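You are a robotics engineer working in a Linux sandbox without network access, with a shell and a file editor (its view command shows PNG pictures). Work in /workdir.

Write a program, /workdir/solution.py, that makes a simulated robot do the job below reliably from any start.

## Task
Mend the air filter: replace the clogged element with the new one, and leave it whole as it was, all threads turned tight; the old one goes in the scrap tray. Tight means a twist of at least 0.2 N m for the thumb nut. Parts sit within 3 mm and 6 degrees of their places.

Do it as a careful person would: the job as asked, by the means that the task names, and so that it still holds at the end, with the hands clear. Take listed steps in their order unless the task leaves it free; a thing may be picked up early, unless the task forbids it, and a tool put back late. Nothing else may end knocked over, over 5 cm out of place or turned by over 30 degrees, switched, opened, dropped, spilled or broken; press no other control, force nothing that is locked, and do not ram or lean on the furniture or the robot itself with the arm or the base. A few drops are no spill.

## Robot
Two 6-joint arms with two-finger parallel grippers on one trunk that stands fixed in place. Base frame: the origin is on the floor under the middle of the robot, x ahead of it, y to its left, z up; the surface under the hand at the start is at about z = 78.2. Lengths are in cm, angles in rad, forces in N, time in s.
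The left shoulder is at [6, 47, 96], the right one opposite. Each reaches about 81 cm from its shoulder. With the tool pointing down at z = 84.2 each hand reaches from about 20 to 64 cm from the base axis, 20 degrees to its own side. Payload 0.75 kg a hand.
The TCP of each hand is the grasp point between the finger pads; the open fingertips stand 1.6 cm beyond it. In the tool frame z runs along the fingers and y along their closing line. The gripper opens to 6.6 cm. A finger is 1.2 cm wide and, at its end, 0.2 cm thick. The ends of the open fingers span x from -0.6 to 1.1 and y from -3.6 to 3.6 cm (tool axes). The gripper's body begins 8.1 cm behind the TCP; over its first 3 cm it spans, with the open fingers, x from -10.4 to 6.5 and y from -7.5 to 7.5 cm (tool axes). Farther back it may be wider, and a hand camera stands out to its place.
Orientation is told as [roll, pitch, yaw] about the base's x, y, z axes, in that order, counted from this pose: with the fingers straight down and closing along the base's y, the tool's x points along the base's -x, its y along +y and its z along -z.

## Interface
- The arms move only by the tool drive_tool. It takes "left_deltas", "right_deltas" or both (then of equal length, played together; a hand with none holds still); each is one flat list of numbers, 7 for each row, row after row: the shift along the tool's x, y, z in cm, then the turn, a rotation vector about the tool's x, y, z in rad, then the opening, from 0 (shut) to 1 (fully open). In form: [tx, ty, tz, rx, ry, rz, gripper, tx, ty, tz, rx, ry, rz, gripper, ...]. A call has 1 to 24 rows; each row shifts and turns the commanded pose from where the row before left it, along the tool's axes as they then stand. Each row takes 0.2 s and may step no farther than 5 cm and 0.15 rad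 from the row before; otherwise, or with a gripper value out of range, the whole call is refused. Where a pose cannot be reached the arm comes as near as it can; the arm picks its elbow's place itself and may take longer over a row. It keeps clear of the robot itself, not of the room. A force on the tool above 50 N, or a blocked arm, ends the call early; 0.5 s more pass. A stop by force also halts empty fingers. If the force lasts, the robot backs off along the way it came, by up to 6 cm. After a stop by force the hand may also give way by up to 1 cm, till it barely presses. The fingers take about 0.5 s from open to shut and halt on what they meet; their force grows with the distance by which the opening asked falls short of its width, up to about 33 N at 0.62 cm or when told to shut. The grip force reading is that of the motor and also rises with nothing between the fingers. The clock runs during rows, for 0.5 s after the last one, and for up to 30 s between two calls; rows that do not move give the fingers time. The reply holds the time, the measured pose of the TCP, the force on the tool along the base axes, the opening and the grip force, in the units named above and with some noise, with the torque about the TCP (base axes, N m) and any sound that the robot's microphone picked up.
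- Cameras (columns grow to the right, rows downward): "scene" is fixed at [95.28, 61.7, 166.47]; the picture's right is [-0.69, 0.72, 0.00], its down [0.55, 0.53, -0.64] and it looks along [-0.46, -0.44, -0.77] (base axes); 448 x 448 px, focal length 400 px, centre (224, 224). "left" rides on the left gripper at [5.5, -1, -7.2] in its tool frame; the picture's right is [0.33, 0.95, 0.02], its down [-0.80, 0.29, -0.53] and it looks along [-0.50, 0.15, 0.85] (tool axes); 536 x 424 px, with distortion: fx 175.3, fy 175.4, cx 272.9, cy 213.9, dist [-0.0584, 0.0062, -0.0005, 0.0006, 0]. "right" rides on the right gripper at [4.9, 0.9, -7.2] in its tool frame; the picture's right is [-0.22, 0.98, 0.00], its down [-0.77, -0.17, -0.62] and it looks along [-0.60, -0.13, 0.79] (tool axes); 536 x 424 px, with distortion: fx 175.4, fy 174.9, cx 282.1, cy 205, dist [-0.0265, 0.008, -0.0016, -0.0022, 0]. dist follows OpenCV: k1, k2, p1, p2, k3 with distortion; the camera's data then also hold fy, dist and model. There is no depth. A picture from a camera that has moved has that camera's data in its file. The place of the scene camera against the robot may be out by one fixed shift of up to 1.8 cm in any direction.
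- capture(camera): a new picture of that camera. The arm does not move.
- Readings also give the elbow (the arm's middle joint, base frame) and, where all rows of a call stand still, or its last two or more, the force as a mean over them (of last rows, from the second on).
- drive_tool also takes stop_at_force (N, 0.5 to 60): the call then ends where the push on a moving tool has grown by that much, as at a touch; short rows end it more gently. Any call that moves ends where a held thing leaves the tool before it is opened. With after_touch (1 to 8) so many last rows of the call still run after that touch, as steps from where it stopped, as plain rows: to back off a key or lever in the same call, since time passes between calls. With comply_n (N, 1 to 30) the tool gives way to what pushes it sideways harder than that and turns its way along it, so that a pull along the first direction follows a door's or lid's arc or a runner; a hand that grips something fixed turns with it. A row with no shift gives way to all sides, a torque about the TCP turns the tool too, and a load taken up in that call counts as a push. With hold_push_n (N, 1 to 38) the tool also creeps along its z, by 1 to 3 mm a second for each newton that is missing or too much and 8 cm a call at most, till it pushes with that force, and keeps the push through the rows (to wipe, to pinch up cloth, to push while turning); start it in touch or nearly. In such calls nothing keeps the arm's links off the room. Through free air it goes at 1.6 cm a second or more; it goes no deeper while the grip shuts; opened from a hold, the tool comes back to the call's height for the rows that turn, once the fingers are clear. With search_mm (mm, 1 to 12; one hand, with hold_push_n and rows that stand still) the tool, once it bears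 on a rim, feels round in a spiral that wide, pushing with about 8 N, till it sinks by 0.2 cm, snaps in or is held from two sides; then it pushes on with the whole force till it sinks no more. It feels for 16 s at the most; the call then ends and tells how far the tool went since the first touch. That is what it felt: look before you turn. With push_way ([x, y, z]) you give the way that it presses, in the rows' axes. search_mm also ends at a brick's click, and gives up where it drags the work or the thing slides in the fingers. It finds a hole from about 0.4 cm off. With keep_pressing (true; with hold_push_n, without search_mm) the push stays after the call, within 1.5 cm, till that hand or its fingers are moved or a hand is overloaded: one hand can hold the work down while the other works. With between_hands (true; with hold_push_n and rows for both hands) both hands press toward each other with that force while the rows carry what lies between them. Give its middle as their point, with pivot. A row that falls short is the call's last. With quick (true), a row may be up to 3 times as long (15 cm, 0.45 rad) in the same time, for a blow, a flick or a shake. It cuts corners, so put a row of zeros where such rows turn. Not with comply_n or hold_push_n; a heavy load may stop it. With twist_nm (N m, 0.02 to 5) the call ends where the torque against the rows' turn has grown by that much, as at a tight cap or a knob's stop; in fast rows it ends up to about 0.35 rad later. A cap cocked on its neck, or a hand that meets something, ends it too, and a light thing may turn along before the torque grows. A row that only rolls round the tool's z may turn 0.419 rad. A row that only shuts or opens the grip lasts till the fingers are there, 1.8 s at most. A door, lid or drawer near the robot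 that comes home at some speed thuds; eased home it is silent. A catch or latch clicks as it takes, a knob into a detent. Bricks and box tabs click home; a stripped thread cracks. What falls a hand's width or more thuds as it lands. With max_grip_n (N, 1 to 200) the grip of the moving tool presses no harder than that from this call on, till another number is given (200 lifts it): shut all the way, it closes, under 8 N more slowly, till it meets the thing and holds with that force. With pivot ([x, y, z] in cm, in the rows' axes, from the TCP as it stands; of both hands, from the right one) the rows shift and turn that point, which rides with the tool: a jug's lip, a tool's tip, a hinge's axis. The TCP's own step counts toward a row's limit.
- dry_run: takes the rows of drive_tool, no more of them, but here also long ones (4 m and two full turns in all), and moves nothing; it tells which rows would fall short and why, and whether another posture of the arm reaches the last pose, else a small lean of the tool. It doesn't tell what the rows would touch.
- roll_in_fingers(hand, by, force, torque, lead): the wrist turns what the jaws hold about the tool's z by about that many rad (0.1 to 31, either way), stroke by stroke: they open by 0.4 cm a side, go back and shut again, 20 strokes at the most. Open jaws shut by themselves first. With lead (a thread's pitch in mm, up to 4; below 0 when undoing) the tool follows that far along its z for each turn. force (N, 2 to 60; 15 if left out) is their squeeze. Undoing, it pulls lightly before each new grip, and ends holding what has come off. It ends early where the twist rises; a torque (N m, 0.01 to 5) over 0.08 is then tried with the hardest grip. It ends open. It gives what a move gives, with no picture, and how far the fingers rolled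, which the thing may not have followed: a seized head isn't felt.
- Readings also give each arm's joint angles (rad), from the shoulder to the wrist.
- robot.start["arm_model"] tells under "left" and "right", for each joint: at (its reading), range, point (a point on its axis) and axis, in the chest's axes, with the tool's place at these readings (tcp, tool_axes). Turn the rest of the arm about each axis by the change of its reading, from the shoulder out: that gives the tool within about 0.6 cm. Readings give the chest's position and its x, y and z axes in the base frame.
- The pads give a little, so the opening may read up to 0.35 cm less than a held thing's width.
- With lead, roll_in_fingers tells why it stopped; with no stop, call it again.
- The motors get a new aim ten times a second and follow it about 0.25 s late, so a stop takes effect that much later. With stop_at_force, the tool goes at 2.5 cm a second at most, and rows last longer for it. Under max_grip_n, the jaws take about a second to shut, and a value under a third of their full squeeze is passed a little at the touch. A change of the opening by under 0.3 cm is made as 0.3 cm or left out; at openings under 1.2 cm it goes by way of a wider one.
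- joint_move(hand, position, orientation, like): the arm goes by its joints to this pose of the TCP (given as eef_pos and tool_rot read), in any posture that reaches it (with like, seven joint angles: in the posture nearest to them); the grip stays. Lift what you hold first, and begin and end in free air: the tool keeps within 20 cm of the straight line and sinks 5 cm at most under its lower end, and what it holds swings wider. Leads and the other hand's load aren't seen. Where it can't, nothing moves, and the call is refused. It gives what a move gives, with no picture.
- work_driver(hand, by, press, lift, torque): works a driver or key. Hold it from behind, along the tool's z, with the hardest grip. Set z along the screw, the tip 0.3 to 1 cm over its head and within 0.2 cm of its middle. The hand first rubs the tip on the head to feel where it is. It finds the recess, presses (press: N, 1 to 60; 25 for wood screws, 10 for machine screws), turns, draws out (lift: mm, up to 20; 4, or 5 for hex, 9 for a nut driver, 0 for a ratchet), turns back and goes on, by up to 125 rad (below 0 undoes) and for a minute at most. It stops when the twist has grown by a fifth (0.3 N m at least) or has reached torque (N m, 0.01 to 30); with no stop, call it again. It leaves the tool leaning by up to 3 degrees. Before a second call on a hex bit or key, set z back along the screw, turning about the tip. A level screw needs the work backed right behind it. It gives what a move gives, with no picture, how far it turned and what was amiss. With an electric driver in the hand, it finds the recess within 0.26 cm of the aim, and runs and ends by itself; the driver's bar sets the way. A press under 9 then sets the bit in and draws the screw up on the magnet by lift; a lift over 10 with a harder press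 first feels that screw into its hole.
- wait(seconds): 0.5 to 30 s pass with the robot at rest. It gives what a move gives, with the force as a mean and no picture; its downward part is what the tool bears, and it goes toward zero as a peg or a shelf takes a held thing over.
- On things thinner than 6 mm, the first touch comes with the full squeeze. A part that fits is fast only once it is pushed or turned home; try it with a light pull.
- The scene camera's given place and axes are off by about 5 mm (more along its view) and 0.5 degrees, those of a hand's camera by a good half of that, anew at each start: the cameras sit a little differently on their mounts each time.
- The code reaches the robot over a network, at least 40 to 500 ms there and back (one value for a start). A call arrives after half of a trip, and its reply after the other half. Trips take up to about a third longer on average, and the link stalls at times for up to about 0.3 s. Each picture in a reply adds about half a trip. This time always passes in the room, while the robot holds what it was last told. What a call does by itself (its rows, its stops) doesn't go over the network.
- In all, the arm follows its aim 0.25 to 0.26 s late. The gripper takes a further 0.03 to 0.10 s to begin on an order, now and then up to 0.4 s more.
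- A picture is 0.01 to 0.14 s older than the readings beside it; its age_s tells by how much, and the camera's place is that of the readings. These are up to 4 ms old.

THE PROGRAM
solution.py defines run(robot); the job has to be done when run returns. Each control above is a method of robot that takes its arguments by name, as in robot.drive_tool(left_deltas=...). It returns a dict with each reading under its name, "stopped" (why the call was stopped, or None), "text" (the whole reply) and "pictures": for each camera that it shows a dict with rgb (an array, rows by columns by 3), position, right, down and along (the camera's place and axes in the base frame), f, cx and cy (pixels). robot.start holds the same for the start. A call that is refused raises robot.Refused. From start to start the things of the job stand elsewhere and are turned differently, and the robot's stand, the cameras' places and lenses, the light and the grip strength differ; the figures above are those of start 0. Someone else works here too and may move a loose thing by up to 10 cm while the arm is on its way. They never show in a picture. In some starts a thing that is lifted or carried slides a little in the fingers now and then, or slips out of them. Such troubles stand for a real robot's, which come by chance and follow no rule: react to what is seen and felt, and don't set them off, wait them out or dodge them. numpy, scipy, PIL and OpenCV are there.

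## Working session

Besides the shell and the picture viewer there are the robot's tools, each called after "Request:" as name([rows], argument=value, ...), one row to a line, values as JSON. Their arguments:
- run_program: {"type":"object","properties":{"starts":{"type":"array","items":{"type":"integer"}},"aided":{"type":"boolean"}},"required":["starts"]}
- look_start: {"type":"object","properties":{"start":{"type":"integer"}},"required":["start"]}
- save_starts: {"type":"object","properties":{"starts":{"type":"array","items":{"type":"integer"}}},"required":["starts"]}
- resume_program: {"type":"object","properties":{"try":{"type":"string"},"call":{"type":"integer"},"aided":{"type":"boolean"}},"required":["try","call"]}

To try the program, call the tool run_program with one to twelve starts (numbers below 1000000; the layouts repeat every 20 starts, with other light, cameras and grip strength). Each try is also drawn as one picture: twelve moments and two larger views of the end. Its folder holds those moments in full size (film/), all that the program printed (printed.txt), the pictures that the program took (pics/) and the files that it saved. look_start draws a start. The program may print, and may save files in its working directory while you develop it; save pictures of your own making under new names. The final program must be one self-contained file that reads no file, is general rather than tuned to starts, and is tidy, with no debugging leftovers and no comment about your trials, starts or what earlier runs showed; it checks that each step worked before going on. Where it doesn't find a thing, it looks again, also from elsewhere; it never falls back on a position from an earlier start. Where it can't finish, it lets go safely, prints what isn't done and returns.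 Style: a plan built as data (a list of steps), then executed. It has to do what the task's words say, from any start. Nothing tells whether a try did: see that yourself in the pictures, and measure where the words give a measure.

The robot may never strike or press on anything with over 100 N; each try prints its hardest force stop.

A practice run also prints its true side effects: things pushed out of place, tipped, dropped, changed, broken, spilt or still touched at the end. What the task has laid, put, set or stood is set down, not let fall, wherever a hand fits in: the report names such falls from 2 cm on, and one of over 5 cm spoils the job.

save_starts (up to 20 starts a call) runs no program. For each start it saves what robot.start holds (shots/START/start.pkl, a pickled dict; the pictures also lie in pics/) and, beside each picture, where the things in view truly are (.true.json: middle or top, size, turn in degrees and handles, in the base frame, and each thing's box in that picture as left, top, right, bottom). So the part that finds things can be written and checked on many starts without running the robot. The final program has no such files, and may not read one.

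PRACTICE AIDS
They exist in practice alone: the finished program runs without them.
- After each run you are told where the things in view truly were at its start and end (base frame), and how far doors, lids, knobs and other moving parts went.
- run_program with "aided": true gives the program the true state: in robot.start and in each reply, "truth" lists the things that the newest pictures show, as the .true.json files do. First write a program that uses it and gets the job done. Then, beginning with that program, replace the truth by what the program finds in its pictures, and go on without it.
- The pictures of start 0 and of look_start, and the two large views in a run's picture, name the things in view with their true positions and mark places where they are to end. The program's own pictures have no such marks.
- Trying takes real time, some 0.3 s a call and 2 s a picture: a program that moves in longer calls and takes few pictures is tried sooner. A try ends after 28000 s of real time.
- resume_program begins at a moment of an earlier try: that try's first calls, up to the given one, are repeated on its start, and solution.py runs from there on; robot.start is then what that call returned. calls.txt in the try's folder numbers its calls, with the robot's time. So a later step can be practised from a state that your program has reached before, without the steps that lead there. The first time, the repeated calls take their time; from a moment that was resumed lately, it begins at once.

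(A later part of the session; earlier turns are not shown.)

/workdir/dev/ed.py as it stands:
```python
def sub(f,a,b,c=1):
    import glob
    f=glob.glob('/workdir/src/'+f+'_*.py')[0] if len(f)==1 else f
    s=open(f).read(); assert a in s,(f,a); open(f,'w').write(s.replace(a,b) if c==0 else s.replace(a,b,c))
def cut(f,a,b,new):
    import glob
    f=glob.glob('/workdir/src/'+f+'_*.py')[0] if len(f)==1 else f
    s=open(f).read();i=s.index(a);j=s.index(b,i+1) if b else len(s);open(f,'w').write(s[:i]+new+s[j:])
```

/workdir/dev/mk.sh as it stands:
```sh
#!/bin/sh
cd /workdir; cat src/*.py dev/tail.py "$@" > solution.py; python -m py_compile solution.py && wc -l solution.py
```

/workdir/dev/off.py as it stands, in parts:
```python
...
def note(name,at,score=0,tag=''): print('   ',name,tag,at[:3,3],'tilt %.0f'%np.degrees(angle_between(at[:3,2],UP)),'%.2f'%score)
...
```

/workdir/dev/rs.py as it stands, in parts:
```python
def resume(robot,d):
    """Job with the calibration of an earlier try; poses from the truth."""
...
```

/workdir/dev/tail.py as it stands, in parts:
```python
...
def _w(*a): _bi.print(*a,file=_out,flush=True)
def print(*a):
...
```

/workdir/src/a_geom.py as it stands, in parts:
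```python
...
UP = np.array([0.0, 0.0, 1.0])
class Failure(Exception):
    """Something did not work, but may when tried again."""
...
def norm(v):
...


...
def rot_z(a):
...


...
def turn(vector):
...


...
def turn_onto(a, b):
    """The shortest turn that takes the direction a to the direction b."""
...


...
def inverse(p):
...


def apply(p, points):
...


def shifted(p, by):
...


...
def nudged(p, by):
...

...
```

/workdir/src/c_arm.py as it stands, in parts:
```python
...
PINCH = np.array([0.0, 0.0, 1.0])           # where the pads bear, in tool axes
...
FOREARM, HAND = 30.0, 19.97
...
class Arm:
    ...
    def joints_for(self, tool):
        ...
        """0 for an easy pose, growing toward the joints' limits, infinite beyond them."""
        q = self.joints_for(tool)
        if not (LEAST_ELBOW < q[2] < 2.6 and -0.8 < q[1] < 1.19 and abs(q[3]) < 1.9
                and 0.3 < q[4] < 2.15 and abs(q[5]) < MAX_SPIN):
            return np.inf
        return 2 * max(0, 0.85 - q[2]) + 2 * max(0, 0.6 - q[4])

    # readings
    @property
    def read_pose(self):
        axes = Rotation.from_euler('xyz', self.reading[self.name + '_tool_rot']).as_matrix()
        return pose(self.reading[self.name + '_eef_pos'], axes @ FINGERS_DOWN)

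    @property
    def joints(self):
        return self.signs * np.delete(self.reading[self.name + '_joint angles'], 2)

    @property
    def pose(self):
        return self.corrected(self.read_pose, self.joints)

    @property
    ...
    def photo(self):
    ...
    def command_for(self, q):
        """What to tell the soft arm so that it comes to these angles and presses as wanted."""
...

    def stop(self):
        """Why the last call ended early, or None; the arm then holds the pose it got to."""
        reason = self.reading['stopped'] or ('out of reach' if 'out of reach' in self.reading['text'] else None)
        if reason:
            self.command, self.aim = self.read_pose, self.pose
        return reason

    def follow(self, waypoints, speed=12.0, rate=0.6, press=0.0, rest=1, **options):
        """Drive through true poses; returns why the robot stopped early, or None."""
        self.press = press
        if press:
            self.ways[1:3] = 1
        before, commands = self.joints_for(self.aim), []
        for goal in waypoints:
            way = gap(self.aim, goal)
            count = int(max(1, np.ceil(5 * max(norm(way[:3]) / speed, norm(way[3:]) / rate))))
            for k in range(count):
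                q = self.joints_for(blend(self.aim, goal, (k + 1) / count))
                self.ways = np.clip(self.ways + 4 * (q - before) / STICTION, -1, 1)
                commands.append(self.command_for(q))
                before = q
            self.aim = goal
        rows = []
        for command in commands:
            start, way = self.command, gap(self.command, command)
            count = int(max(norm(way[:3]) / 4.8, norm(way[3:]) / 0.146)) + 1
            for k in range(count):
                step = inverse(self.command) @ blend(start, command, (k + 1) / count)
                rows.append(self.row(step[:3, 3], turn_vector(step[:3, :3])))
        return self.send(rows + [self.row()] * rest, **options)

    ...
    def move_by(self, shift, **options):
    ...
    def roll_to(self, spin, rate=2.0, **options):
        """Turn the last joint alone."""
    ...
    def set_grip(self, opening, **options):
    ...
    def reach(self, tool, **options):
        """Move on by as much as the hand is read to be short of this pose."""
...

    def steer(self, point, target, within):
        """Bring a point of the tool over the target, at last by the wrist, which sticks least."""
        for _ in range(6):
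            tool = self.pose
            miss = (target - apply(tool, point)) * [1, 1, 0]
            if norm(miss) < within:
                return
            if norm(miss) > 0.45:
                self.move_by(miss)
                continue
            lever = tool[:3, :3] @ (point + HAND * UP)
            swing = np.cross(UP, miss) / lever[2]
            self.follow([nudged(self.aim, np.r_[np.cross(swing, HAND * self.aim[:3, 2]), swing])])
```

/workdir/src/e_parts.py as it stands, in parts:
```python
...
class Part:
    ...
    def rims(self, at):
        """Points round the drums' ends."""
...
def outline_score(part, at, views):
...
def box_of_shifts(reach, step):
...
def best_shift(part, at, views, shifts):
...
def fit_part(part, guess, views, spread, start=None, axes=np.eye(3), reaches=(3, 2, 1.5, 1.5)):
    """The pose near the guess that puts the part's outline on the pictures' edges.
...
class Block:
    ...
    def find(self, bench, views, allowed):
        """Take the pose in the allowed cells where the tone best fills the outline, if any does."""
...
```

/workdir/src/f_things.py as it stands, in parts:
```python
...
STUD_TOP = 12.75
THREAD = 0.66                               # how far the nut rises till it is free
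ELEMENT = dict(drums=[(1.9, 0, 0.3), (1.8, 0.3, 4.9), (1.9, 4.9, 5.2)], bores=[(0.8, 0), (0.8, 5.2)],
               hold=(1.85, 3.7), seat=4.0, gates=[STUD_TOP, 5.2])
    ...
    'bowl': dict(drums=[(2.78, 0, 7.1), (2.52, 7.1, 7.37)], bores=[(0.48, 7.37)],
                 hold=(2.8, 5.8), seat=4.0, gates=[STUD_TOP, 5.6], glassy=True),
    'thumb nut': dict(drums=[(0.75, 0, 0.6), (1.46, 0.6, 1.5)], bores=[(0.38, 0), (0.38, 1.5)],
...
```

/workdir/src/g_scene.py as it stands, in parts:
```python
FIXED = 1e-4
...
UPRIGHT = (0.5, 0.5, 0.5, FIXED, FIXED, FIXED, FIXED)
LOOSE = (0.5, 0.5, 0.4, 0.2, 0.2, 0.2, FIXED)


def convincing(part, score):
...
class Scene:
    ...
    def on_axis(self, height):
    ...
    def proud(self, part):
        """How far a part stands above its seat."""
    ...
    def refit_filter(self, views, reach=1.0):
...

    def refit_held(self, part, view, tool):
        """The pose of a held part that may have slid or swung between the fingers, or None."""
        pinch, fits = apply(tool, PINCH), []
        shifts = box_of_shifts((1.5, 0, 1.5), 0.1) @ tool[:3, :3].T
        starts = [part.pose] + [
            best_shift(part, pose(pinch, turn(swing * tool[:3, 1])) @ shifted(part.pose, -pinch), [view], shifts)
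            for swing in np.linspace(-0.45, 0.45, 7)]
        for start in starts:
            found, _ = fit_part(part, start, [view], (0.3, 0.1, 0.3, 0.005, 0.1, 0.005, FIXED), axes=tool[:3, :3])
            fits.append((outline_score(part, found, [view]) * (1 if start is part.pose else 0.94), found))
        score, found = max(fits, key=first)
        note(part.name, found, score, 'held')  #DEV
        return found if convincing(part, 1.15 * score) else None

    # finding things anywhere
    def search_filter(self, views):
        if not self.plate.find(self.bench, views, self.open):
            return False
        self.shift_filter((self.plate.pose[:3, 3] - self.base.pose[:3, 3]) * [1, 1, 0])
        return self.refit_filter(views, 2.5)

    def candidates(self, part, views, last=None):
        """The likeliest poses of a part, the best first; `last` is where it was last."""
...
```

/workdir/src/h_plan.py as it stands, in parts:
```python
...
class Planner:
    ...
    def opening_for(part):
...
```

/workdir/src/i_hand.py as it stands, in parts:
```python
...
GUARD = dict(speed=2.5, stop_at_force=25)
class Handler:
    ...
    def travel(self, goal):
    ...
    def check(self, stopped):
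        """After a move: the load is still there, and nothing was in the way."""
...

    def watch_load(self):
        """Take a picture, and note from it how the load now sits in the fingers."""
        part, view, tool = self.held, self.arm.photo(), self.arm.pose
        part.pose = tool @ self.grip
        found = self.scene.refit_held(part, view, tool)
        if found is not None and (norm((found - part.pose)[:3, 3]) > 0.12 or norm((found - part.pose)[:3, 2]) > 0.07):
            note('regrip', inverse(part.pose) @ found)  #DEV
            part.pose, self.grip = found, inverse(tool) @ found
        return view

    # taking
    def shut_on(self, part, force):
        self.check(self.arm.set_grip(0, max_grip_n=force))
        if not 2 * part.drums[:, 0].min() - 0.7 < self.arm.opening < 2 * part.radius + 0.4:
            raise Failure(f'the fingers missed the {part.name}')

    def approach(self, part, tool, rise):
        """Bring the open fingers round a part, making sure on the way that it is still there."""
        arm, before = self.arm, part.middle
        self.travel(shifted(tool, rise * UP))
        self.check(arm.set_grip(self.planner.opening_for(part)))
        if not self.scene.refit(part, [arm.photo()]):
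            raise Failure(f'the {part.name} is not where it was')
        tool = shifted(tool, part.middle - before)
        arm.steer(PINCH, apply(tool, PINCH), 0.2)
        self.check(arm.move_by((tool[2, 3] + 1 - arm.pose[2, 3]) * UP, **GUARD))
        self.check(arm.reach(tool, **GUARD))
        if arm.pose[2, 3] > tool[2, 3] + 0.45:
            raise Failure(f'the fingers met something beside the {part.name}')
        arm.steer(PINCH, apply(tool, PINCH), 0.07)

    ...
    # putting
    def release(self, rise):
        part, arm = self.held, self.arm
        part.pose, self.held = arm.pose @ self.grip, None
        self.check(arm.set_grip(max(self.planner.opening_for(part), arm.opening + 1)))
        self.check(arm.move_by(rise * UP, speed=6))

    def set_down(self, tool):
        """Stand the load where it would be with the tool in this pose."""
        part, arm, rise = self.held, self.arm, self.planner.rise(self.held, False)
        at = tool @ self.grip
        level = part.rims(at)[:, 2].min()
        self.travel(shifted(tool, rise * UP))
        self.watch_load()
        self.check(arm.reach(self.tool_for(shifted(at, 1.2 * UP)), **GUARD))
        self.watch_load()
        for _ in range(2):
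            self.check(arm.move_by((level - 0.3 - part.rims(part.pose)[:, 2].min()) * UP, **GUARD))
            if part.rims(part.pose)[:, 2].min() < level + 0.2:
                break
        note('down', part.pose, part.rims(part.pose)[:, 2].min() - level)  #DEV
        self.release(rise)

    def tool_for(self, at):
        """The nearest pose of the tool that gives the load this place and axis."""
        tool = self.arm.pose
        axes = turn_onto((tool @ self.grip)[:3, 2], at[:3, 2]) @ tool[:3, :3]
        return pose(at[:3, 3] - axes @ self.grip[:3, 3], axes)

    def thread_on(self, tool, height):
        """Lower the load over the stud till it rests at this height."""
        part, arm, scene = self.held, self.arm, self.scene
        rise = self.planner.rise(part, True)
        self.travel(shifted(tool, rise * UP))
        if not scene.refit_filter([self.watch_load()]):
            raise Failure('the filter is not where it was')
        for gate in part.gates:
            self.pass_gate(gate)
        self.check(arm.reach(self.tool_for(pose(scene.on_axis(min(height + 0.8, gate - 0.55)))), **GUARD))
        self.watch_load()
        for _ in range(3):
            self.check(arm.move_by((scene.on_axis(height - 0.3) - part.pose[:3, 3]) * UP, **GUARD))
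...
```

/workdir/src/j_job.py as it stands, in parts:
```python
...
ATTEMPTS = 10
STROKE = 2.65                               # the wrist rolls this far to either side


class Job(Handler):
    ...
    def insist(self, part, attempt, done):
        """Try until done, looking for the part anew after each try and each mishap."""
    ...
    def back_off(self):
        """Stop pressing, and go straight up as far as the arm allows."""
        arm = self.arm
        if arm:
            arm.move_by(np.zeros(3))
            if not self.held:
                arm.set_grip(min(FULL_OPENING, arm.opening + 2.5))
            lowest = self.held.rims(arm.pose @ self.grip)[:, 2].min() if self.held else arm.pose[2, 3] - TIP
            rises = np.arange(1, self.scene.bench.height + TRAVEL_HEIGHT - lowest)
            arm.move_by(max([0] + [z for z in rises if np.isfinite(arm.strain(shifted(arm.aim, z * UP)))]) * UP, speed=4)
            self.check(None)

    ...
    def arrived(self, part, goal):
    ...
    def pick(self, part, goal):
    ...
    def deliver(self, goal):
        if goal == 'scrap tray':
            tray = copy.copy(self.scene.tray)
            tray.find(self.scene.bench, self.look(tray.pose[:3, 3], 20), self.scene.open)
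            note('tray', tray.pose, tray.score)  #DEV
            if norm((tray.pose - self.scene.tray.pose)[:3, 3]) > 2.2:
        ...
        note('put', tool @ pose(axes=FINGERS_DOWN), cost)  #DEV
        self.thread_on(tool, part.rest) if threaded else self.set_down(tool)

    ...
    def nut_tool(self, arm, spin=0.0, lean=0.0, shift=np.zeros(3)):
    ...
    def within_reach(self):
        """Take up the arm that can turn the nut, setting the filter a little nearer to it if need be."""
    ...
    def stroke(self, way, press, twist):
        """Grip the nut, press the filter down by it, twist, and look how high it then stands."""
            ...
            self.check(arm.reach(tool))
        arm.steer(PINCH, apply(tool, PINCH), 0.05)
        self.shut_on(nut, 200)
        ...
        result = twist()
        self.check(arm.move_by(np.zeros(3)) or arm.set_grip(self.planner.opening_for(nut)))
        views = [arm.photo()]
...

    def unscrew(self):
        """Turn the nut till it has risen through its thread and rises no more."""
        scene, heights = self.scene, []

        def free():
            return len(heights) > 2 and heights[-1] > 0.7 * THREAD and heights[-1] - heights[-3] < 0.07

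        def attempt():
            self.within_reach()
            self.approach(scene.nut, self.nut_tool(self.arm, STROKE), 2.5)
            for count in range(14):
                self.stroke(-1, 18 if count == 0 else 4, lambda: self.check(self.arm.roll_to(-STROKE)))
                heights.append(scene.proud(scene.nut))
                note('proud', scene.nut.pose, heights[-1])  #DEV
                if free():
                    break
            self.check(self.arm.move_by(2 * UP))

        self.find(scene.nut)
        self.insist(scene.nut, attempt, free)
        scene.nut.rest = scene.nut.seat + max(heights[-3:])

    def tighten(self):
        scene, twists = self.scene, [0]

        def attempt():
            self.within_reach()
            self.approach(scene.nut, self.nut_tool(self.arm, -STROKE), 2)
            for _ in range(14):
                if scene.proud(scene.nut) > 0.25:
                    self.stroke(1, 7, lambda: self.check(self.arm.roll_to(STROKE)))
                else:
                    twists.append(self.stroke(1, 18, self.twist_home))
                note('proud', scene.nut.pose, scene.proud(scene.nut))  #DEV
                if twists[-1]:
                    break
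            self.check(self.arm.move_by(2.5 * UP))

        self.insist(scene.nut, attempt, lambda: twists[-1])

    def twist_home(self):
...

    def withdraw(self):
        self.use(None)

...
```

```bash
cd /workdir/dev; for r in "607 612" "627 631" "651 655" "677 680"; do python jd.py ../runs/012_start25 $r | cut -c1-7,78-; done; cd ..; grep -h "drive_tool\]\|joint_move\]" runs/*/notes.txt | cut -d']' -f2 | sed 's/[0-9.]\+/N/g' | sort | uniq -c | sort -rn | cut -c1-260
```

```text
608 17 1060.5] lag [  0.0  23.5   7.6   0.0   1.0] mm [-131.0 -11.3 -23.9]
609  2 lag [ -4.1  15.3  42.6  -9.3 -18.9] mm [  2.1   1.0  14.8]
610  2 lag [ -3.8  26.8  26.7  -5.1 -11.6] mm [ -0.2  -0.3   1.6]
611  0 ] lag [ -6.7 -18.5   0.6   1.5  -2.6] mm [-40.1  -4.2  55.2]
612  0 1260.1] lag [  7.3   2.2 -10.5  -6.0  -4.5] mm [129.4 -12.9 -13.2]
628 10 lag [  0.0  16.5   5.6   0.0   1.0] mm [  0.9   0.0 -36.0]
629  2 lag [  1.4   8.8   3.7   0.3   1.0] mm [ -0.5   0.7  -1.2]
630 18 .9] lag [ -3.8 -11.1  -6.0   6.4  -2.2] mm [  1.4   4.9 127.5]
631  0 lag [ -1.5 -10.9 -10.0  -5.2   7.3] mm [ -0.4   1.6  15.4]
652 10 lag [  0.0  16.5   5.6   0.0   1.0] mm [ -0.9  -0.5 -36.1]
653  2 lag [ -1.1   8.7   8.6   0.3   2.2] mm [  1.8   1.8  -0.4]
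654 18 .1] lag [ -4.4  -1.8 -16.1   7.4   7.1] mm [ -1.7   4.1 127.5]
655  0 lag [ -1.7 -10.3 -10.0  -3.0   4.8] mm [ -0.7   1.5  17.0]
678 11 lag [  0.0  17.9   5.9   0.0   1.0] mm [  0.5  -2.6 -36.9]
679  2 lag [ -0.5  10.4   4.3   5.1   1.1] mm [  1.4   0.7   0.5]
680 16 4] lag [ -3.2  -4.4 -12.3   6.3   6.7] mm [ -0.3   3.3 117.7]
      4  right hand out of reach, approached as far as the arm can: row N (row N: the arm would meet the robot's body; short by N cm and N rad)
      2  stopped in row N (left hand): the torque grew by the amount asked; the commanded pose is now the measured one
      1  stopped in row N (left hand): the held thing left the tool; the commanded pose is now the measured one
      1  right hand out of reach, approached as far as the arm can: row N (row N: joint N at its end (N is at the shoulder); short by N cm and N rad)
      1  left hand out of reach, approached as far as the arm can: row N (row N: the arm can't take that pose from this posture; short by N cm and N rad)
      1  heard: thud | stopped (left hand): the held thing left the tool; the commanded pose is now the measured one
```

```bash
cd /workdir/dev && python - <<'E'
from ed import *
cut('c','    def stop(self):','    def follow','''    def stop(self):
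        """Why the last call ended early, or None; the arm then holds the pose it got to."""
        reason = self.reading['stopped']
        if reason:
            self.command, self.aim = self.read_pose, self.pose
        elif 'out of reach' in self.reading['text']:
            self.command, self.aim, reason = self.command_for(self.joints), self.pose, 'out of reach'
        return reason

''')
cut('c','    def steer(self',None,'''    def relax(self):
        """Stop pressing on anything, without moving."""
        self.aim, self.ways = self.pose, np.zeros(6)
        return self.follow([self.aim])

    def swayed(self, point, by):
        """The aim with a point of the tool moved sideways by the wrist, which sticks least."""
        lever = self.pose[:3, :3] @ (point + HAND * UP)
        swing = np.cross(UP, by) / lever[2]
        return nudged(self.aim, np.r_[np.cross(swing, HAND * self.aim[:3, 2]), swing])

    def steer(self, point, target, within):
        """Bring a point of the tool over the target."""
        for _ in range(4):
            miss = (target - apply(self.pose, point)) * [1, 1, 0]
            if norm(miss) < within:
                return
            self.follow([shifted(self.aim, miss) if norm(miss) > 0.45 else self.swayed(point, miss)])


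''')
cut('g','    def refit_held','    # finding things anywhere','''    def refit_held(self, part, views, tool):
        """The pose of a held part that may have slid or swung between the fingers, or None."""
        pinch, fits = apply(tool, PINCH), []
        shifts = box_of_shifts((1.5, 0, 1.5), 0.1) @ tool[:3, :3].T
        starts = [part.pose] + [
            best_shift(part, pose(pinch, turn(swing * tool[:3, 1])) @ shifted(part.pose, -pinch), views, shifts)
            for swing in np.linspace(-0.45, 0.45, 7)]
        for start in starts:
            found, _ = fit_part(part, start, views, HELD, axes=tool[:3, :3])
            doubt = 0.03 * norm((found - part.pose)[:3, 3]) + 0.15 * norm((found - part.pose)[:3, 2])
            fits.append((outline_score(part, found, views) - doubt, found))
        score, found = max(fits, key=first)
        note(part.name, found, score, 'held')  #DEV
        return found if convincing(part, 1.15 * score) else None

''')
sub('g','''LOOSE = (0.5, 0.5, 0.4, 0.2, 0.2, 0.2, FIXED)
''','''LOOSE = (0.5, 0.5, 0.4, 0.2, 0.2, 0.2, FIXED)
HELD = (0.3, 0.1, 0.3, 0.005, 0.1, 0.005, FIXED)
''')
cut('i','    def watch_load','    # taking','''    def watch_load(self):
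        """See how the load sits in the fingers; glass is turned to show against other backgrounds."""
        part, arm, views = self.held, self.arm, []
        spin = arm.joints_for(arm.aim)[5]
        for back in (0.7, 0.35, 0) if part.glassy else (0,):
            if part.glassy:
                self.check(arm.roll_to(spin - np.copysign(back, spin), 1.0))
            views.append(arm.photo())
        tool = arm.pose
        for view in views:
            view.pose = views[-1].pose
        part.pose = tool @ self.grip
        found = self.scene.refit_held(part, views, tool)
        if found is not None:
            note('regrip', inverse(part.pose) @ found)  #DEV
            part.pose, self.grip = found, inverse(tool) @ found
        return views[-1]

''')
cut('i','    def release(self',None,'''    def release(self, rise):
        part, arm = self.held, self.arm
        self.check(arm.relax())
        self.held = None
        self.check(arm.set_grip(max(self.planner.opening_for(part), arm.opening + 1)))
        self.check(arm.move_by(rise * UP, speed=6))

    def tool_for(self, at):
        """The nearest pose of the tool that gives the load this place and axis."""
        tool = self.arm.pose
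        axes = turn_onto((tool @ self.grip)[:3, 2], at[:3, 2]) @ tool[:3, :3]
        return pose(at[:3, 3] - axes @ self.grip[:3, 3], axes)

    def lower(self, level, gates=(), axis=None):
        """Lower the load till it rests on something; returns how far that is above the level.

        The steps are short where it may catch.  With an axis, each step centres its bore on that.
        """
        part, arm = self.held, self.arm
        lows = [np.inf] * 3 + [part.lowest]
        while lows[-1] > level - 0.15 and lows[-4] - lows[-1] > 0.12 and lows[-2] > level + 0.12:
            ahead = [gate for gate in gates if gate < lows[-1] + 0.3]
            step = np.clip(lows[-1] - max([level] + ahead) - 0.9, 0.3, 2.5)
            bore = part.bores[0, 1] * UP * bool(ahead)
            miss = np.zeros(3) if axis is None else axis - apply(part.pose, bore)
            self.check(arm.follow([shifted(arm.swayed(apply(self.grip, bore), 0.6 * miss), -step * UP)], **GUARD))
            lows.append(part.lowest)
            note('step', pose(miss * [1, 1, 0] + (lows[-1] - level) * UP), arm.reading[arm.name + '_ft_force'][2])  #DEV
        return lows[-1] - level

    def set_down(self, tool):
        """Stand the load where it would be with the tool in this pose."""
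        part, rise, at = self.held, self.planner.rise(self.held, False), tool @ self.grip
        self.travel(shifted(tool, rise * UP))
        self.watch_load()
        self.check(self.arm.reach(self.tool_for(shifted(at, UP)), **GUARD))
        short = self.lower(part.rims(at)[:, 2].min())
        note('down', part.pose, short)  #DEV
        self.release(rise)

    def thread_on(self, tool):
        """Lower the load over the stud, lifting it and trying a little aside where it catches."""
        part, arm, scene = self.held, self.arm, self.scene
        rise, foot = self.planner.rise(part, True), scene.base.pose[2, 3]
        self.travel(shifted(tool, rise * UP))
        height = part.rest + rise
        for count in range(9):
            if not scene.refit_filter([arm.photo() if count and part.glassy else self.watch_load()]):
                raise Failure('the filter is not where it was')
            self.check(arm.reach(self.tool_for(pose(scene.on_axis(height))), **GUARD))
            aside = 0.06 * np.sqrt(count) * rot_z(2.4 * count)[:, 0]
            short = self.lower(foot + part.rest, foot + part.gates, scene.on_axis(0) + aside)
            note(part.name, part.pose, short, 'seated %d' % count)  #DEV
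            if short < 0.2:
                return self.release(rise)
            height = part.rest + short + 1.3
            self.check(arm.relax() or arm.move_by(1.5 * UP, speed=4))
        raise Failure(f'the {part.name} does not go over the stud')
''')
sub('e','''    @property
    def tilt(self):''','''    @property
    def lowest(self):
        return self.rims(self.pose)[:, 2].min()

    @property
    def tilt(self):''')
sub('j','self.thread_on(tool, part.rest)','self.thread_on(tool)')
sub('j','arm.move_by(np.zeros(3))\n            if not self.held','arm.relax()\n            if not self.held')
sub('f','gates=[STUD_TOP, 5.6]','gates=[5.6]')
sub('i','apply(tool, PINCH), 0.07)','apply(tool, PINCH), 0.1)')
sub('j','apply(tool, PINCH), 0.05)','apply(tool, PINCH), 0.07)')
E
cat > x2.py <<'E'
def _run(robot):
    j=resume(robot,_FROM);a,sc,p=j.arm,j.scene,j.held
    for k in range(5):
        j.deliver('filter');j.find(p);_w('ARR',j.arrived(p,'filter'));j.pick(p,'filter')
_FROM='013_start27'
E
cd ..; dev/mk.sh dev/rs.py dev/x2.py; sed -n 570,573p runs/013_start27/calls.txt | cut -c1-100
```

```text
1850 solution.py
570 739.2 s capture
571 742.2 s drive_tool
572 742.4 s capture
573 743.8 s joint_move
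```

Request:
resume_program(try="013_start27", call=571, aided=true)

```text
start 27: the program ran to its end; ended at 744 s after 5 calls; force stops 0; side effects: af bowl is still touched; picture: runs/015_start27/film.png
truly, at the start (base frame, cm): air filter base middle [47.9, 5.2, 83.4], turned -78.0 degrees; new element middle [58.1, 25.4, 80.6], turned -155.0 degrees; element retainer middle [47.9, 5.2, 87.1], turned -78.0 degrees; filter bowl middle [47.9, 5.2, 84.8], turned -78.0 degrees; thumb nut middle [47.9, 5.2, 89.4], turned 27.0 degrees; clogged element middle [47.9, 5.2, 83.7], turned -78.0 degrees; scrap top [48.3, -22.5, 77.5], turned -100.0 degrees; scrap tray middle [48.3, -22.5, 78.6], turned -100.0 degrees; spares board middle [59.9, 27.2, 77.6], turned -103.0 degrees
truly, at the end (base frame, cm): air filter base middle [45.9, 7.2, 83.4], turned -72.0 degrees; new element middle [45.9, 7.3, 83.7], turned 153.0 degrees; element retainer middle [45.9, 7.3, 87.1], turned -122.0 degrees; filter bowl middle [48.8, 27.8, 88.7], turned -105.0 degrees; thumb nut middle [46.0, 20.0, 77.9], turned 130.0 degrees; clogged element middle [48.6, -22.4, 80.1], turned -141.0 degrees; scrap top [48.4, -22.5, 77.5], turned -100.0 degrees; spares board middle [59.9, 27.2, 77.6], turned -104.0 degrees; used cotton swab middle [77.1, 16.9, 77.3], turned -100.0 degrees; air filter leaflet middle [60.3, 60.0, 90.1], turned -103.0 degrees; mixing cup middle [80.3, 38.5, 79.2], turned -88.0 degrees; air hose middle [76.8, 7.1, 78.0]; measuring jug middle [82.4, 49.0, 82.9], turned -40.0 degrees; scrap tray middle [48.4, -22.5, 78.6], turned -100.0 degrees
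truly, parts that move: airbrush needle stop turns from 0 (shut) to 360 (open) degrees: 0 at the start, 0 to 0 on the way, 0 at the end
se);j.grip=inverse(a.pose)@j.held.pose
                              ~~~~~~~~~~~~~^^^^^^^^^^^^^^^^^^^^^^^^^
  File "solution.py", line 1040, in refit_held
    best_shift(part, pose(pinch, turn(swing * tool[:3, 1])) @ shifted(part.pose, -pinch), views, shifts)
    ~~~~~~~~~~^^^^^^^^^^^^^^^^^^^^^^^^^^^^^^^^^^^^^^^^^^^^^^^^^^^^^^^^^^^^^^^^^^^^^^^^^^^^^^^^^^^^^^^^^^
  File "solution.py", line 761, in best_shift
    scores = outline_scores(part, at, views, shifts)
  File "solution.py", line 735, in outline_scores
    for view in views:
                ^^^^^
TypeError: 'View' object is not iterable
```

```bash
cd /workdir; cat > dev/nt.py <<'E'
import sys,re
# nt.py run [from to] : condensed notes
a,b=(int(sys.argv[2]),int(sys.argv[3])) if len(sys.argv)>2 else (0,99999);st=[];n=0
for l in open('/workdir/runs/%s/notes.txt'%sys.argv[1]):
    l=re.sub(r' +',' ',l.strip()).replace('[ ','[').replace(' ]',']');m=re.match(r'\[?(\d+)',l);n=int(m.group(1)) if m else n
    if not a<=n<=b or re.match(r'\d+ (filter \d|thumb nut 3 )',l) and float(l.split('|')[0].split()[-1])>.45: continue
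    if ' step ' in l:
        v=list(map(float,l.split('[')[1].split(']')[0].split()));st.append('%.2f/%d'%(v[2],100*(v[0]**2+v[1]**2)**.5));f=l.split()[-1];continue
    if st: print('  steps',' '.join(st),'F',f);st=[]
    print(l.replace(' tilt ',' t').replace('| true ','| ').replace(' yaw ',' y')[:200])
E
python dev/nt.py 015_start27
```

```text
Traceback (most recent call last):
File "solution.py", line 1813, in run
try: _run(_L[0])
~~~~^^^^^^^
File "solution.py", line 1847, in _run
j=resume(robot,_FROM);a,sc,p=j.arm,j.scene,j.held
File "solution.py", line 1844, in resume
j.check(None);j.held.pose=sc.refit_held(j.held,a.photo(),a.pose);j.grip=inverse(a.pose)@j.held.pose
~~~~~~~~~~~~~^^^^^^^^^^^^^^^^^^^^^^^^^
File "solution.py", line 1040, in refit_held
best_shift(part, pose(pinch, turn(swing * tool[:3, 1])) @ shifted(part.pose, -pinch), views, shifts)
~~~~~~~~~~^^^^^^^^^^^^^^^^^^^^^^^^^^^^^^^^^^^^^^^^^^^^^^^^^^^^^^^^^^^^^^^^^^^^^^^^^^^^^^^^^^^^^^^^^^
File "solution.py", line 761, in best_shift
scores = outline_scores(part, at, views, shifts)
File "solution.py", line 735, in outline_scores
for view in views:
^^^^^
TypeError: 'View' object is not iterable
```

```bash
cd /workdir; sed -i 's/j.check(None);j.held.pose=sc.refit_held.*/j.check(None);j.watch_load()/' dev/rs.py; dev/mk.sh dev/rs.py dev/x2.py
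```

```text
1850 solution.py
```

Request:
resume_program(try="013_start27", call=571, aided=true)

```text
start 27: the program ran to its end; ended at 861 s after 94 calls; force stops 0; side effects: the hand isn't clear of af base; picture: runs/016_start27/film.png
truly, at the start (base frame, cm): air filter base middle [47.9, 5.2, 83.4], turned -78.0 degrees; new element middle [58.1, 25.4, 80.6], turned -155.0 degrees; element retainer middle [47.9, 5.2, 87.1], turned -78.0 degrees; filter bowl middle [47.9, 5.2, 84.8], turned -78.0 degrees; thumb nut middle [47.9, 5.2, 89.4], turned 27.0 degrees; clogged element middle [47.9, 5.2, 83.7], turned -78.0 degrees; scrap top [48.3, -22.5, 77.5], turned -100.0 degrees; scrap tray middle [48.3, -22.5, 78.6], turned -100.0 degrees; spares board middle [59.9, 27.2, 77.6], turned -103.0 degrees
truly, at the end (base frame, cm): air filter base middle [45.9, 7.2, 83.4], turned -72.0 degrees; new element middle [45.9, 7.3, 83.7], turned 153.0 degrees; element retainer middle [45.9, 7.3, 87.1], turned -122.0 degrees; filter bowl middle [45.9, 7.3, 85.2], turned 135.0 degrees; thumb nut middle [46.0, 20.0, 77.9], turned 130.0 degrees; clogged element middle [48.6, -22.4, 80.1], turned -141.0 degrees; scrap top [48.4, -22.5, 77.5], turned -100.0 degrees; spares board middle [59.9, 27.2, 77.6], turned -104.0 degrees; scrap tray middle [48.4, -22.5, 78.6], turned -100.0 degrees; air hose middle [76.8, 7.1, 78.0]; used cotton swab middle [77.1, 16.9, 77.3], turned -100.0 degrees; airbrush needle stop middle [61.3, -29.8, 77.7], turned to 0.0 degrees (shut 0.0, open 360.0)
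truly, parts that move: airbrush needle stop turns from 0 (shut) to 360 (open) degrees: 0 at the start, 0 to 0 on the way, 0 at the end
le "solution.py", line 1849, in _run
    j.deliver('filter');j.find(p);_w('ARR',j.arrived(p,'filter'));j.pick(p,'filter')
                                                                  ~~~~~~^^^^^^^^^^^^
  File "solution.py", line 1604, in pick
    self.take(part, tool)
    ~~~~~~~~~^^^^^^^^^^^^
  File "solution.py", line 1422, in take
    self.check(arm.move_by(rise * UP, speed=4))
    ~~~~~~~~~~^^^^^^^^^^^^^^^^^^^^^^^^^^^^^^^^^
  File "solution.py", line 1311, in check
    raise Failure(f'the {part.name} slipped out of the fingers')
<run_path>.Failure: the bowl slipped out of the fingers
```

```bash
cd /workdir; python dev/nt.py 016_start27
```

```text
10 bowl held [48.9 27.62 85.29] t0 0.36 | [48.9, 27.7] z0 85.3 t0 y-106.0
10 regrip [-0.03 -0.05 -0.01] t0 0.00
10 put [45.9 7.27 87.66] t9 0.23
19 bowl held [45.76 7.37 90.85] t0 0.44 | [45.7, 7.4] z0 90.9 t0 y150.0
19 regrip [-0.04 0.03 -0.03] t1 0.00
  steps 7.88/14 5.33/13 2.84/3 2.44/11 2.05/8 1.80/3 1.23/12 1.05/6 0.90/6 0.73/1 0.29/3 0.01/8 -0.01/1 F 4.40
33 bowl seated 0 [46.05 7.17 81.09] t0 -0.01 | [46.0, 7.2] z0 81.1 t0 y150.0
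42 bowl 2 [46.07 7.2 81.1] t0 0.45 | [46.0, 7.2] z0 81.1 t0 y150.0
ARR True
42 pick left [45.95 7.3 87.86] t9 0.47
57 bowl held [46.22 6.98 91.62] t1 0.43 | [46.1, 7.0] z0 91.6 t1 y149.0
57 regrip [-0.06 -0.03 0.02] t0 0.00
57 put [45.94 7.33 87.54] t9 0.23
64 bowl held [45.8 7.29 90.61] t1 0.43 | [45.8, 7.3] z0 90.6 t1 y130.0
64 regrip [-0.02 -0.01 0.] t0 0.00
  steps 7.75/12 5.42/6 3.12/8 2.61/4 2.12/5 1.47/7 1.21/9 1.16/8 0.93/5 0.50/11 0.12/10 0.02/9 F 2.80
77 bowl seated 0 [45.93 7.28 81.12] t0 0.02 | [45.9, 7.3] z0 81.1 t0 y130.0
86 bowl 2 [46.01 7.21 81.] t0 0.43 | [45.9, 7.2] z0 81.1 t0 y129.0
ARR True
86 pick left [45.93 7.35 87.76] t9 0.48
[94 drive_tool] stopped in row 7 (left hand): the held thing left the tool; the commanded pose is now the measured one
Traceback (most recent call last):
File "solution.py", line 1813, in run
try: _run(_L[0])
~~~~^^^^^^^
File "solution.py", line 1849, in _run
j.deliver('filter');j.find(p);_w('ARR',j.arrived(p,'filter'));j.pick(p,'filter')
~~~~~~^^^^^^^^^^^^
File "solution.py", line 1604, in pick
self.take(part, tool)
~~~~~~~~~^^^^^^^^^^^^
File "solution.py", line 1422, in take
self.check(arm.move_by(rise * UP, speed=4))
~~~~~~~~~~^^^^^^^^^^^^^^^^^^^^^^^^^^^^^^^^^
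File "solution.py", line 1311, in check
raise Failure(f'the {part.name} slipped out of the fingers')
<run_path>.Failure: the bowl slipped out of the fingers
```

```bash
cd /workdir/dev && python - <<'E'
from ed import *
cut('j','    def unscrew(self):','    def withdraw','''    def unscrew(self):
        """Turn the nut till it has risen through its thread and rises no more."""
        scene = self.scene
        self.find(scene.nut)
        heights = [scene.proud(scene.nut)]

        def free():
            return len(heights) > 3 and heights[-1] > LEAST_THREAD and heights[-1] - heights[-3] < 0.07

        def attempt():
            self.within_reach()
            self.approach(scene.nut, self.nut_tool(self.arm, STROKE), 2.5)
            for _ in range(STROKES):
                loose = heights[-1] > min(heights[0] + 0.14, NEARLY_HOME)
                self.stroke(-1, 4 if loose else HOLD_DOWN, lambda: self.check(self.arm.roll_to(-STROKE)))
                heights.append(scene.proud(scene.nut))
                note('proud', scene.nut.pose, heights[-1])  #DEV
                if free():
                    break
            self.check(self.arm.move_by(2 * UP))

        self.insist(scene.nut, attempt, free)
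        scene.nut.rest = scene.nut.seat + max(heights[-3:])

    def tighten(self):
        """Run the nut down its thread, and twist it home."""
        scene, idle, twists = self.scene, [], [0.0]

        def run_down():
            self.check(self.arm.roll_to(STROKE))
            return 0.0

        def twist_home():
            """The twist that the nut took, beyond the wrist's own friction."""
            arm = self.arm
            if not arm.roll_to(STROKE - 0.3, 0.6, twist_nm=TIGHT):
                idle.append(arm.twist)
                return 0.0
            self.check(arm.move_by(np.zeros(3), press=HOLD_DOWN))
            felt = []
            for spin in arm.joints_for(arm.aim)[5] + np.linspace(0.04, 0.32, 8):
                self.check(arm.roll_to(spin))
                felt.append(arm.twist - np.median(idle or [0.1]))
                note('thumb nut', pose([spin, arm.joints[5], np.median(idle or [0.1])]), felt[-1], 'twist')  #DEV
            return sorted(felt)[-2]

        def tight():
            return twists[-1] > 1.1 * TIGHT and scene.proud(scene.nut) < NEARLY_HOME

        def attempt():
            self.within_reach()
            self.approach(scene.nut, self.nut_tool(self.arm, -STROKE), 2)
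            for _ in range(STROKES):
                far = scene.proud(scene.nut) > NEARLY_HOME
                twists.append(self.stroke(1, 7, run_down) if far else self.stroke(1, HOLD_DOWN, twist_home))
                note('proud', scene.nut.pose, scene.proud(scene.nut))  #DEV
                if tight():
                    break
            self.check(self.arm.move_by(2.5 * UP))

        self.insist(scene.nut, attempt, tight)

''')
sub('j','''STROKE = 2.65                               # the wrist rolls this far to either side
''','''STROKES = 16
STROKE = 2.65                               # the wrist rolls this far to either side
LEAST_THREAD = 0.46                         # the nut rises at least this far till it is free
NEARLY_HOME = 0.22
HOLD_DOWN = 18                              # N; keeps the light filter from turning along
TIGHT = 0.2                                 # N m
''')
sub('f',"THREAD = 0.66                               # how far the nut rises till it is free\n","")
sub('j',"self.check(arm.move_by(np.zeros(3)) or arm.set_grip(self.planner.opening_for(nut)))","self.check(arm.move_by(np.zeros(3)) or arm.set_grip(self.planner.opening_for(nut)))")
E
cd ..; grep -n THREAD src/*; dev/mk.sh
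```

```text
src/j_job.py:8:LEAST_THREAD = 0.46                         # the nut rises at least this far till it is free
src/j_job.py:212:            return len(heights) > 3 and heights[-1] > LEAST_THREAD and heights[-1] - heights[-3] < 0.07
1841 solution.py
```

Request:
run_program(starts=[22,24,26,28], aided=true)

```text
start 22: the program ran to its end; ended at 820 s after 640 calls; force stops 0; side effects: none; picture: runs/017_start22/film.png
truly, at the start (base frame, cm): air filter base middle [42.3, 2.9, 83.7], turned -104.0 degrees; new element middle [41.7, 21.7, 81.0], turned -153.0 degrees; element retainer middle [42.3, 2.9, 87.3], turned -104.0 degrees; filter bowl middle [42.3, 2.9, 85.0], turned -104.0 degrees; clogged element middle [42.3, 2.9, 84.0], turned -104.0 degrees; scrap top [44.9, -18.4, 77.9], turned -98.0 degrees; spares board middle [40.1, 19.7, 78.0], turned -89.0 degrees; scrap tray middle [44.9, -18.4, 79.0], turned -98.0 degrees; used cotton swab middle [62.8, 17.1, 77.7], turned -84.0 degrees; air filter leaflet middle [41.4, 50.5, 91.0], turned -81.0 degrees; airbrush needle stop middle [60.7, -32.1, 78.1], turned to 0.0 degrees (shut 0.0, open 360.0); air hose middle [66.9, 7.0, 78.4]
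truly, at the end (base frame, cm): air filter base middle [42.2, 2.9, 83.7], turned -105.0 degrees; new element middle [42.2, 2.9, 84.0], turned 5.0 degrees; element retainer middle [42.2, 2.9, 87.3], turned -59.0 degrees; filter bowl middle [42.2, 3.0, 85.0], turned -47.0 degrees; thumb nut middle [42.2, 2.9, 89.4], turned -173.0 degrees; clogged element middle [44.6, -18.5, 80.4], turned -4.0 degrees; scrap top [44.9, -18.4, 77.9], turned -98.0 degrees; air filter leaflet middle [41.4, 50.5, 91.0], turned -81.0 degrees; spares board middle [40.1, 19.7, 78.0], turned -89.0 degrees; scrap tray middle [44.9, -18.4, 79.0], turned -98.0 degrees
truly, parts that move: airbrush needle stop turns from 0 (shut) to 360 (open) degrees: 0 at the start, 0 to 0 on the way, 0 at the end; airbrush air button slides from 0 (shut) to 2 (open) mm: -0 at the start, -0 to -0 on the way, -0 at the end
502   the fingers met something beside the thumb nut
640 The filter is mended.

start 24: the program ran to its end; ended at 1059 s after 638 calls; force stops 0; side effects: none; picture: runs/017_start24/film.png
truly, at the start (base frame, cm): air filter base middle [43.6, 1.6, 84.3], turned -127.0 degrees; new element middle [37.8, 23.5, 81.5], turned -38.0 degrees; element retainer middle [43.6, 1.6, 87.8], turned -127.0 degrees; filter bowl middle [43.6, 1.6, 85.6], turned -127.0 degrees; thumb nut middle [43.6, 1.6, 89.8], turned -127.0 degrees; clogged element middle [43.6, 1.6, 84.5], turned -127.0 degrees; scrap top [52.0, -17.4, 78.6], turned -101.0 degrees; spares board middle [42.5, 24.0, 78.6], turned -43.0 degrees; scrap tray middle [52.0, -17.4, 79.7], turned -101.0 degrees
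truly, at the end (base frame, cm): air filter base middle [41.7, 4.0, 84.3], turned -126.0 degrees; new element middle [41.6, 4.1, 84.5], turned -165.0 degrees; element retainer middle [41.7, 4.1, 87.8], turned -30.0 degrees; filter bowl middle [41.6, 4.0, 85.6], turned -33.0 degrees; thumb nut middle [41.7, 4.0, 89.8], turned -36.0 degrees; clogged element middle [52.1, -17.3, 81.1], turned -137.0 degrees; scrap top [52.0, -17.4, 78.6], turned -101.0 degrees; air filter leaflet middle [42.8, 56.3, 92.1], turned -81.0 degrees; spares board middle [42.5, 24.0, 78.6], turned -43.0 degrees
truly, parts that move: airbrush needle stop turns from 0 (shut) to 360 (open) degrees: 0 at the start, 0 to 0 on the way, 0 at the end; airbrush paint lever turns from 0 (shut) to 22 (open) degrees: -0 at the start, -0 to -0 on the way, -0 at the end; airbrush air button slides from 0 (shut) to 2 (open) mm: -0 at the start, -0 to -0 on the way, -0 at the end
276   the left arm stopped: stopped in row 3 (left hand): the held thing left the tool; the commanded pose is now 
278   the retainer slipped out of the fingers
638 The filter is mended.

start 26: the program ran to its end; ended at 850 s after 616 calls; force stops 0; side effects: none; picture: runs/017_start26/film.png
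truly, at the start (base frame, cm): air filter base middle [46.5, 6.6, 84.5], turned -63.0 degrees; new element middle [48.4, 24.0, 81.8], turned -82.0 degrees; element retainer middle [46.5, 6.6, 88.1], turned -63.0 degrees; filter bowl middle [46.5, 6.6, 85.8], turned -63.0 degrees; thumb nut middle [46.5, 6.6, 90.2], turned -63.0 degrees; clogged element middle [46.5, 6.6, 84.8], turned -63.0 degrees; scrap top [49.2, -16.4, 78.7], turned -77.0 degrees; scrap tray middle [49.2, -16.4, 79.7], turned -77.0 degrees; spares board middle [48.4, 22.9, 78.8], turned -86.0 degrees
truly, at the end (base frame, cm): air filter base middle [46.3, 6.8, 84.5], turned -63.0 degrees; new element middle [46.4, 6.8, 84.8], turned -136.0 degrees; element retainer middle [46.3, 6.8, 88.1], turned 5.0 degrees; filter bowl middle [46.3, 6.9, 85.8], turned -66.0 degrees; thumb nut middle [46.3, 6.8, 90.2], turned 136.0 degrees; clogged element middle [48.7, -15.3, 81.2], turned -45.0 degrees; scrap top [49.2, -16.4, 78.7], turned -77.0 degrees; air filter leaflet middle [41.3, 58.1, 92.4], turned -79.0 degrees; spares board middle [48.4, 22.9, 78.8], turned -86.0 degrees; scrap tray middle [49.2, -16.4, 79.7], turned -77.0 degrees
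truly, parts that move: airbrush needle stop turns from 0 (shut) to 360 (open) degrees: 0 at the start, 0 to 0 on the way, 0 at the end; airbrush air button slides from 0 (shut) to 2 (open) mm: -0 at the start, -0 to -0 on the way, -0 at the end
244   the retainer slipped out of the fingers
564   the fingers missed the thumb nut
616 The filter is mended.

start 28: the program ran to its end; ended at 815 s after 611 calls; force stops 0; side effects: none; picture: runs/017_start28/film.png
truly, at the start (base frame, cm): air filter base middle [47.1, 6.1, 84.1], turned -116.0 degrees; new element middle [45.5, 25.2, 81.4], turned -108.0 degrees; element retainer middle [47.1, 6.1, 87.7], turned -116.0 degrees; filter bowl middle [47.1, 6.1, 85.5], turned -116.0 degrees; thumb nut middle [47.1, 6.1, 90.0], turned 160.0 degrees; clogged element middle [47.1, 6.1, 84.4], turned -116.0 degrees; scrap top [40.0, -15.1, 78.3], turned -65.0 degrees; spares board middle [45.9, 24.6, 78.4], turned -96.0 degrees; scrap tray middle [40.0, -15.1, 79.4], turned -65.0 degrees; used cotton swab middle [63.1, 17.1, 78.2], turned -89.0 degrees; air filter leaflet middle [40.9, 56.3, 92.2], turned -92.0 degrees; air hose middle [64.9, 7.6, 78.8]
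truly, at the end (base frame, cm): air filter base middle [44.9, 8.7, 84.1], turned -115.0 degrees; new element middle [44.8, 8.6, 84.4], turned 53.0 degrees; element retainer middle [44.8, 8.7, 87.7], turned 38.0 degrees; filter bowl middle [44.9, 8.6, 85.4], turned -145.0 degrees; thumb nut middle [44.9, 8.7, 89.8], turned 35.0 degrees; clogged element middle [39.7, -15.2, 80.9], turned -168.0 degrees; scrap top [40.1, -15.0, 78.3], turned -65.0 degrees; air filter leaflet middle [40.9, 56.3, 92.2], turned -92.0 degrees; spares board middle [45.9, 24.6, 78.4], turned -96.0 degrees; scrap tray middle [40.1, -15.0, 79.4], turned -65.0 degrees; cleaning pot lid middle [59.1, -50.8, 83.6], turned -87.0 degrees; airbrush middle [56.1, -38.2, 78.8], turned -86.0 degrees
truly, parts that move: airbrush needle stop turns from 0 (shut) to 360 (open) degrees: 0 at the start, 0 to 0 on the way, 0 at the end
258   the left arm stopped: stopped in row 1 (left hand): the held thing left the tool; the commanded pose is now 
611 The filter is mended.
```

```bash
cd /workdir; cat > dev/sm.py <<'E'
import sys,re,glob
for d in sorted(glob.glob('/workdir/runs/%s*'%sys.argv[1])):
    L=open(d+'/notes.txt').read().split('\n');print('==',d.split('/')[-1])
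    g=lambda k:[l for l in L if re.search(k,l)];val=lambda l:l.split('|')[0].split()[-1]
    print(' proud',' '.join(val(l) for l in g(r'\d proud')))
    tw=g('nut twist');print(' twist',' '.join(val(l)+('@'+l.split()[-1][:-2] if '|' in l else '') for l in tw),'idle',tw and tw[-1].split(']')[0].split()[-1])
    print(' seated',' '.join(l.split()[1][:3]+l.split('seated ')[1][0]+':'+val(l) for l in g('seated')),' down',' '.join(val(l) for l in g(r'\d down')))
    for l in g(r'^\[.*\]   |heard|REFUSED|Stopped'): print('  ',l[:130])
    lo={}
    for l in g(r'^    \d+ (thumb nut|bowl|retainer|new element|clogged element|filter) (\d|held) '):
        k=re.match(r' +\d+ (\w+)\D*?(\d|held) ',l);k=k.group(1)[:3]+k.group(2)[0];lo.setdefault(k,[]).append(float(val(l)))
    print(' low',' '.join('%s %.2f'%(k,min(v)) for k,v in sorted(lo.items()) if min(v)<(.36 if k[:3]=='bow' else .5)))
E
python dev/sm.py 017; python dev/nt.py 017_start22 485 512;  python dev/nt.py 017_start24 268 290; python dev/nt.py 017_start28 250 270; python dev/nt.py 017_start26 556 575;python dev/nt.py 017_start26 236 250
```

```text
== 017_start22
 proud 0.14 0.20 0.36 0.41 0.53 0.63 0.74 0.84 0.81 0.75 0.61 0.52 0.42 0.32 0.20 0.12 0.07 0.01
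 twist 0.12@-158 0.11@-160 0.20@-162 0.16@-164 0.18@-166 0.29@-169 0.33@-170 0.31@-172 idle 0.08
 seated new0:-0.01 ret0:-0.06 bow0:1.71 bow1:0.04 thu0:-0.07  down 0.17 0.08 -0.03 -0.18
   [502 t637 r748]   the fingers met something beside the thumb nut
 low bow1 0.30 bowh 0.32
== 017_start24
 proud 0.05 0.12 0.28 0.32 0.44 0.56 0.61 0.70 0.67 0.57 0.50 0.42 0.31 0.20 0.14 0.00 -0.09
 twist 0.26@-20 0.09@-23 0.12@-25 0.07@-27 0.15@-29 0.17@-31 0.18@-33 0.25@-35 idle 0.23
 seated new0:-0.06 ret0:-0.08 bow0:0.02 thu0:-0.00  down 0.09 -0.37 0.02 0.04
   [276 t459 r511]   the left arm stopped: stopped in row 3 (left hand): the held thing left the tool; the commanded pose is now the 
   [278 t463 r517]   the retainer slipped out of the fingers
     REFUSED 421 joint_move it found no way there; nothing moved
     REFUSED 506 joint_move it found no way there; nothing moved
 low 
== 017_start26
 proud 0.00 0.09 0.22 0.34 0.45 0.56 0.59 0.61 0.46 0.41 0.31 0.13 0.05 -0.01 -0.08
 twist 0.12@152 0.17@150 0.16@147 0.15@145 0.32@143 0.26@141 0.31@139 0.33@137 idle 0.08
 seated new0:-0.06 ret0:-0.08 bow0:-0.01 thu0:-0.19  down -0.13 -0.04 -0.09 -0.10
   [244 t344 r408]   the retainer slipped out of the fingers
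     REFUSED 274 joint_move it found no way there; nothing moved
   [564 t785 r894]   the fingers missed the thumb nut
 low fil1 0.47
== 017_start28
 proud 0.33 0.39 0.49 0.59 0.71 0.79 0.76 0.66 0.55 0.48 0.37 0.25 0.15 0.07 -0.04
 twist 0.36@38 0.37@38 0.46@37 0.46@36 0.43@35 0.46@35 0.43@35 0.22@35 idle 0.09
 seated new0:-0.02 ret0:-0.38 bow0:0.40 bow1:0.04 thu0:0.05  down 0.06 0.06 0.00 0.02
   [258 t355 r427]   the left arm stopped: stopped in row 1 (left hand): the held thing left the tool; the commanded pose is now the 
 low ret1 0.44
  steps 0.06/1 -0.07/3 F 8.30
486 thumb nut seated 0 [42.51 2.77 89.34] t0 -0.07 | [42.3, 2.9] z0 89.4 t0 y71.0
495 thumb nut 2 [42.42 2.81 89.33] t0 0.78 | [42.3, 2.9] z0 89.4 t0 y70.0
[495 t627 r741] tighten the thumb nut
500 thumb nut 1 [42.43 2.8 89.33] t0 0.67 | [42.3, 2.9] z0 89.4 t0 y70.0
[502 t637 r748] the fingers met something beside the thumb nut
270 retainer 1 [41.97 3.49 86.86] t0 0.70 | [41.8, 3.8] z0 87.0 t0 y-126.0
275 retainer 1 [41.97 3.42 86.86] t0 0.62 | [41.8, 3.7] z0 87.0 t0 y-123.0
[276 drive_tool] stopped in row 3 (left hand): the held thing left the tool; the commanded pose is now the measured one
[276 t459 r511] the left arm stopped: stopped in row 3 (left hand): the held thing left the tool; the commanded pose is now the measured one
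[278 drive_tool] stopped in row 5 (left hand): the held thing left the tool; the commanded pose is now the measured one
[278 t463 r517] the retainer slipped out of the fingers
254 retainer 1 [45.15 8.66 86.78] t0 0.57 | [44.9, 8.4] z0 86.9 t0 y-112.0
[258 drive_tool] stopped in row 1 (left hand): the held thing left the tool; the commanded pose is now the measured one
[258 t355 r427] the left arm stopped: stopped in row 1 (left hand): the held thing left the tool; the commanded pose is now the measured one
560 thumb nut 2 [46.09 6.61 89.53] t0 0.69 | [46.3, 6.8] z0 89.5 t0 y-39.0
560 proud [46.09 6.61 89.53] t0 -0.01
[564 t785 r894] the fingers missed the thumb nut
239 retainer 1 [46.26 6.44 87.38] t0 0.50 | [46.4, 6.6] z0 87.3 t0 y-63.0
243 retainer 1 [46.28 6.4 87.38] t0 0.59 | [46.4, 6.6] z0 87.3 t0 y-62.0
[244 drive_tool] stopped in row 3 (left hand): the held thing left the tool; the commanded pose is now the measured one
[244 t344 r408] the retainer slipped out of the fingers
```

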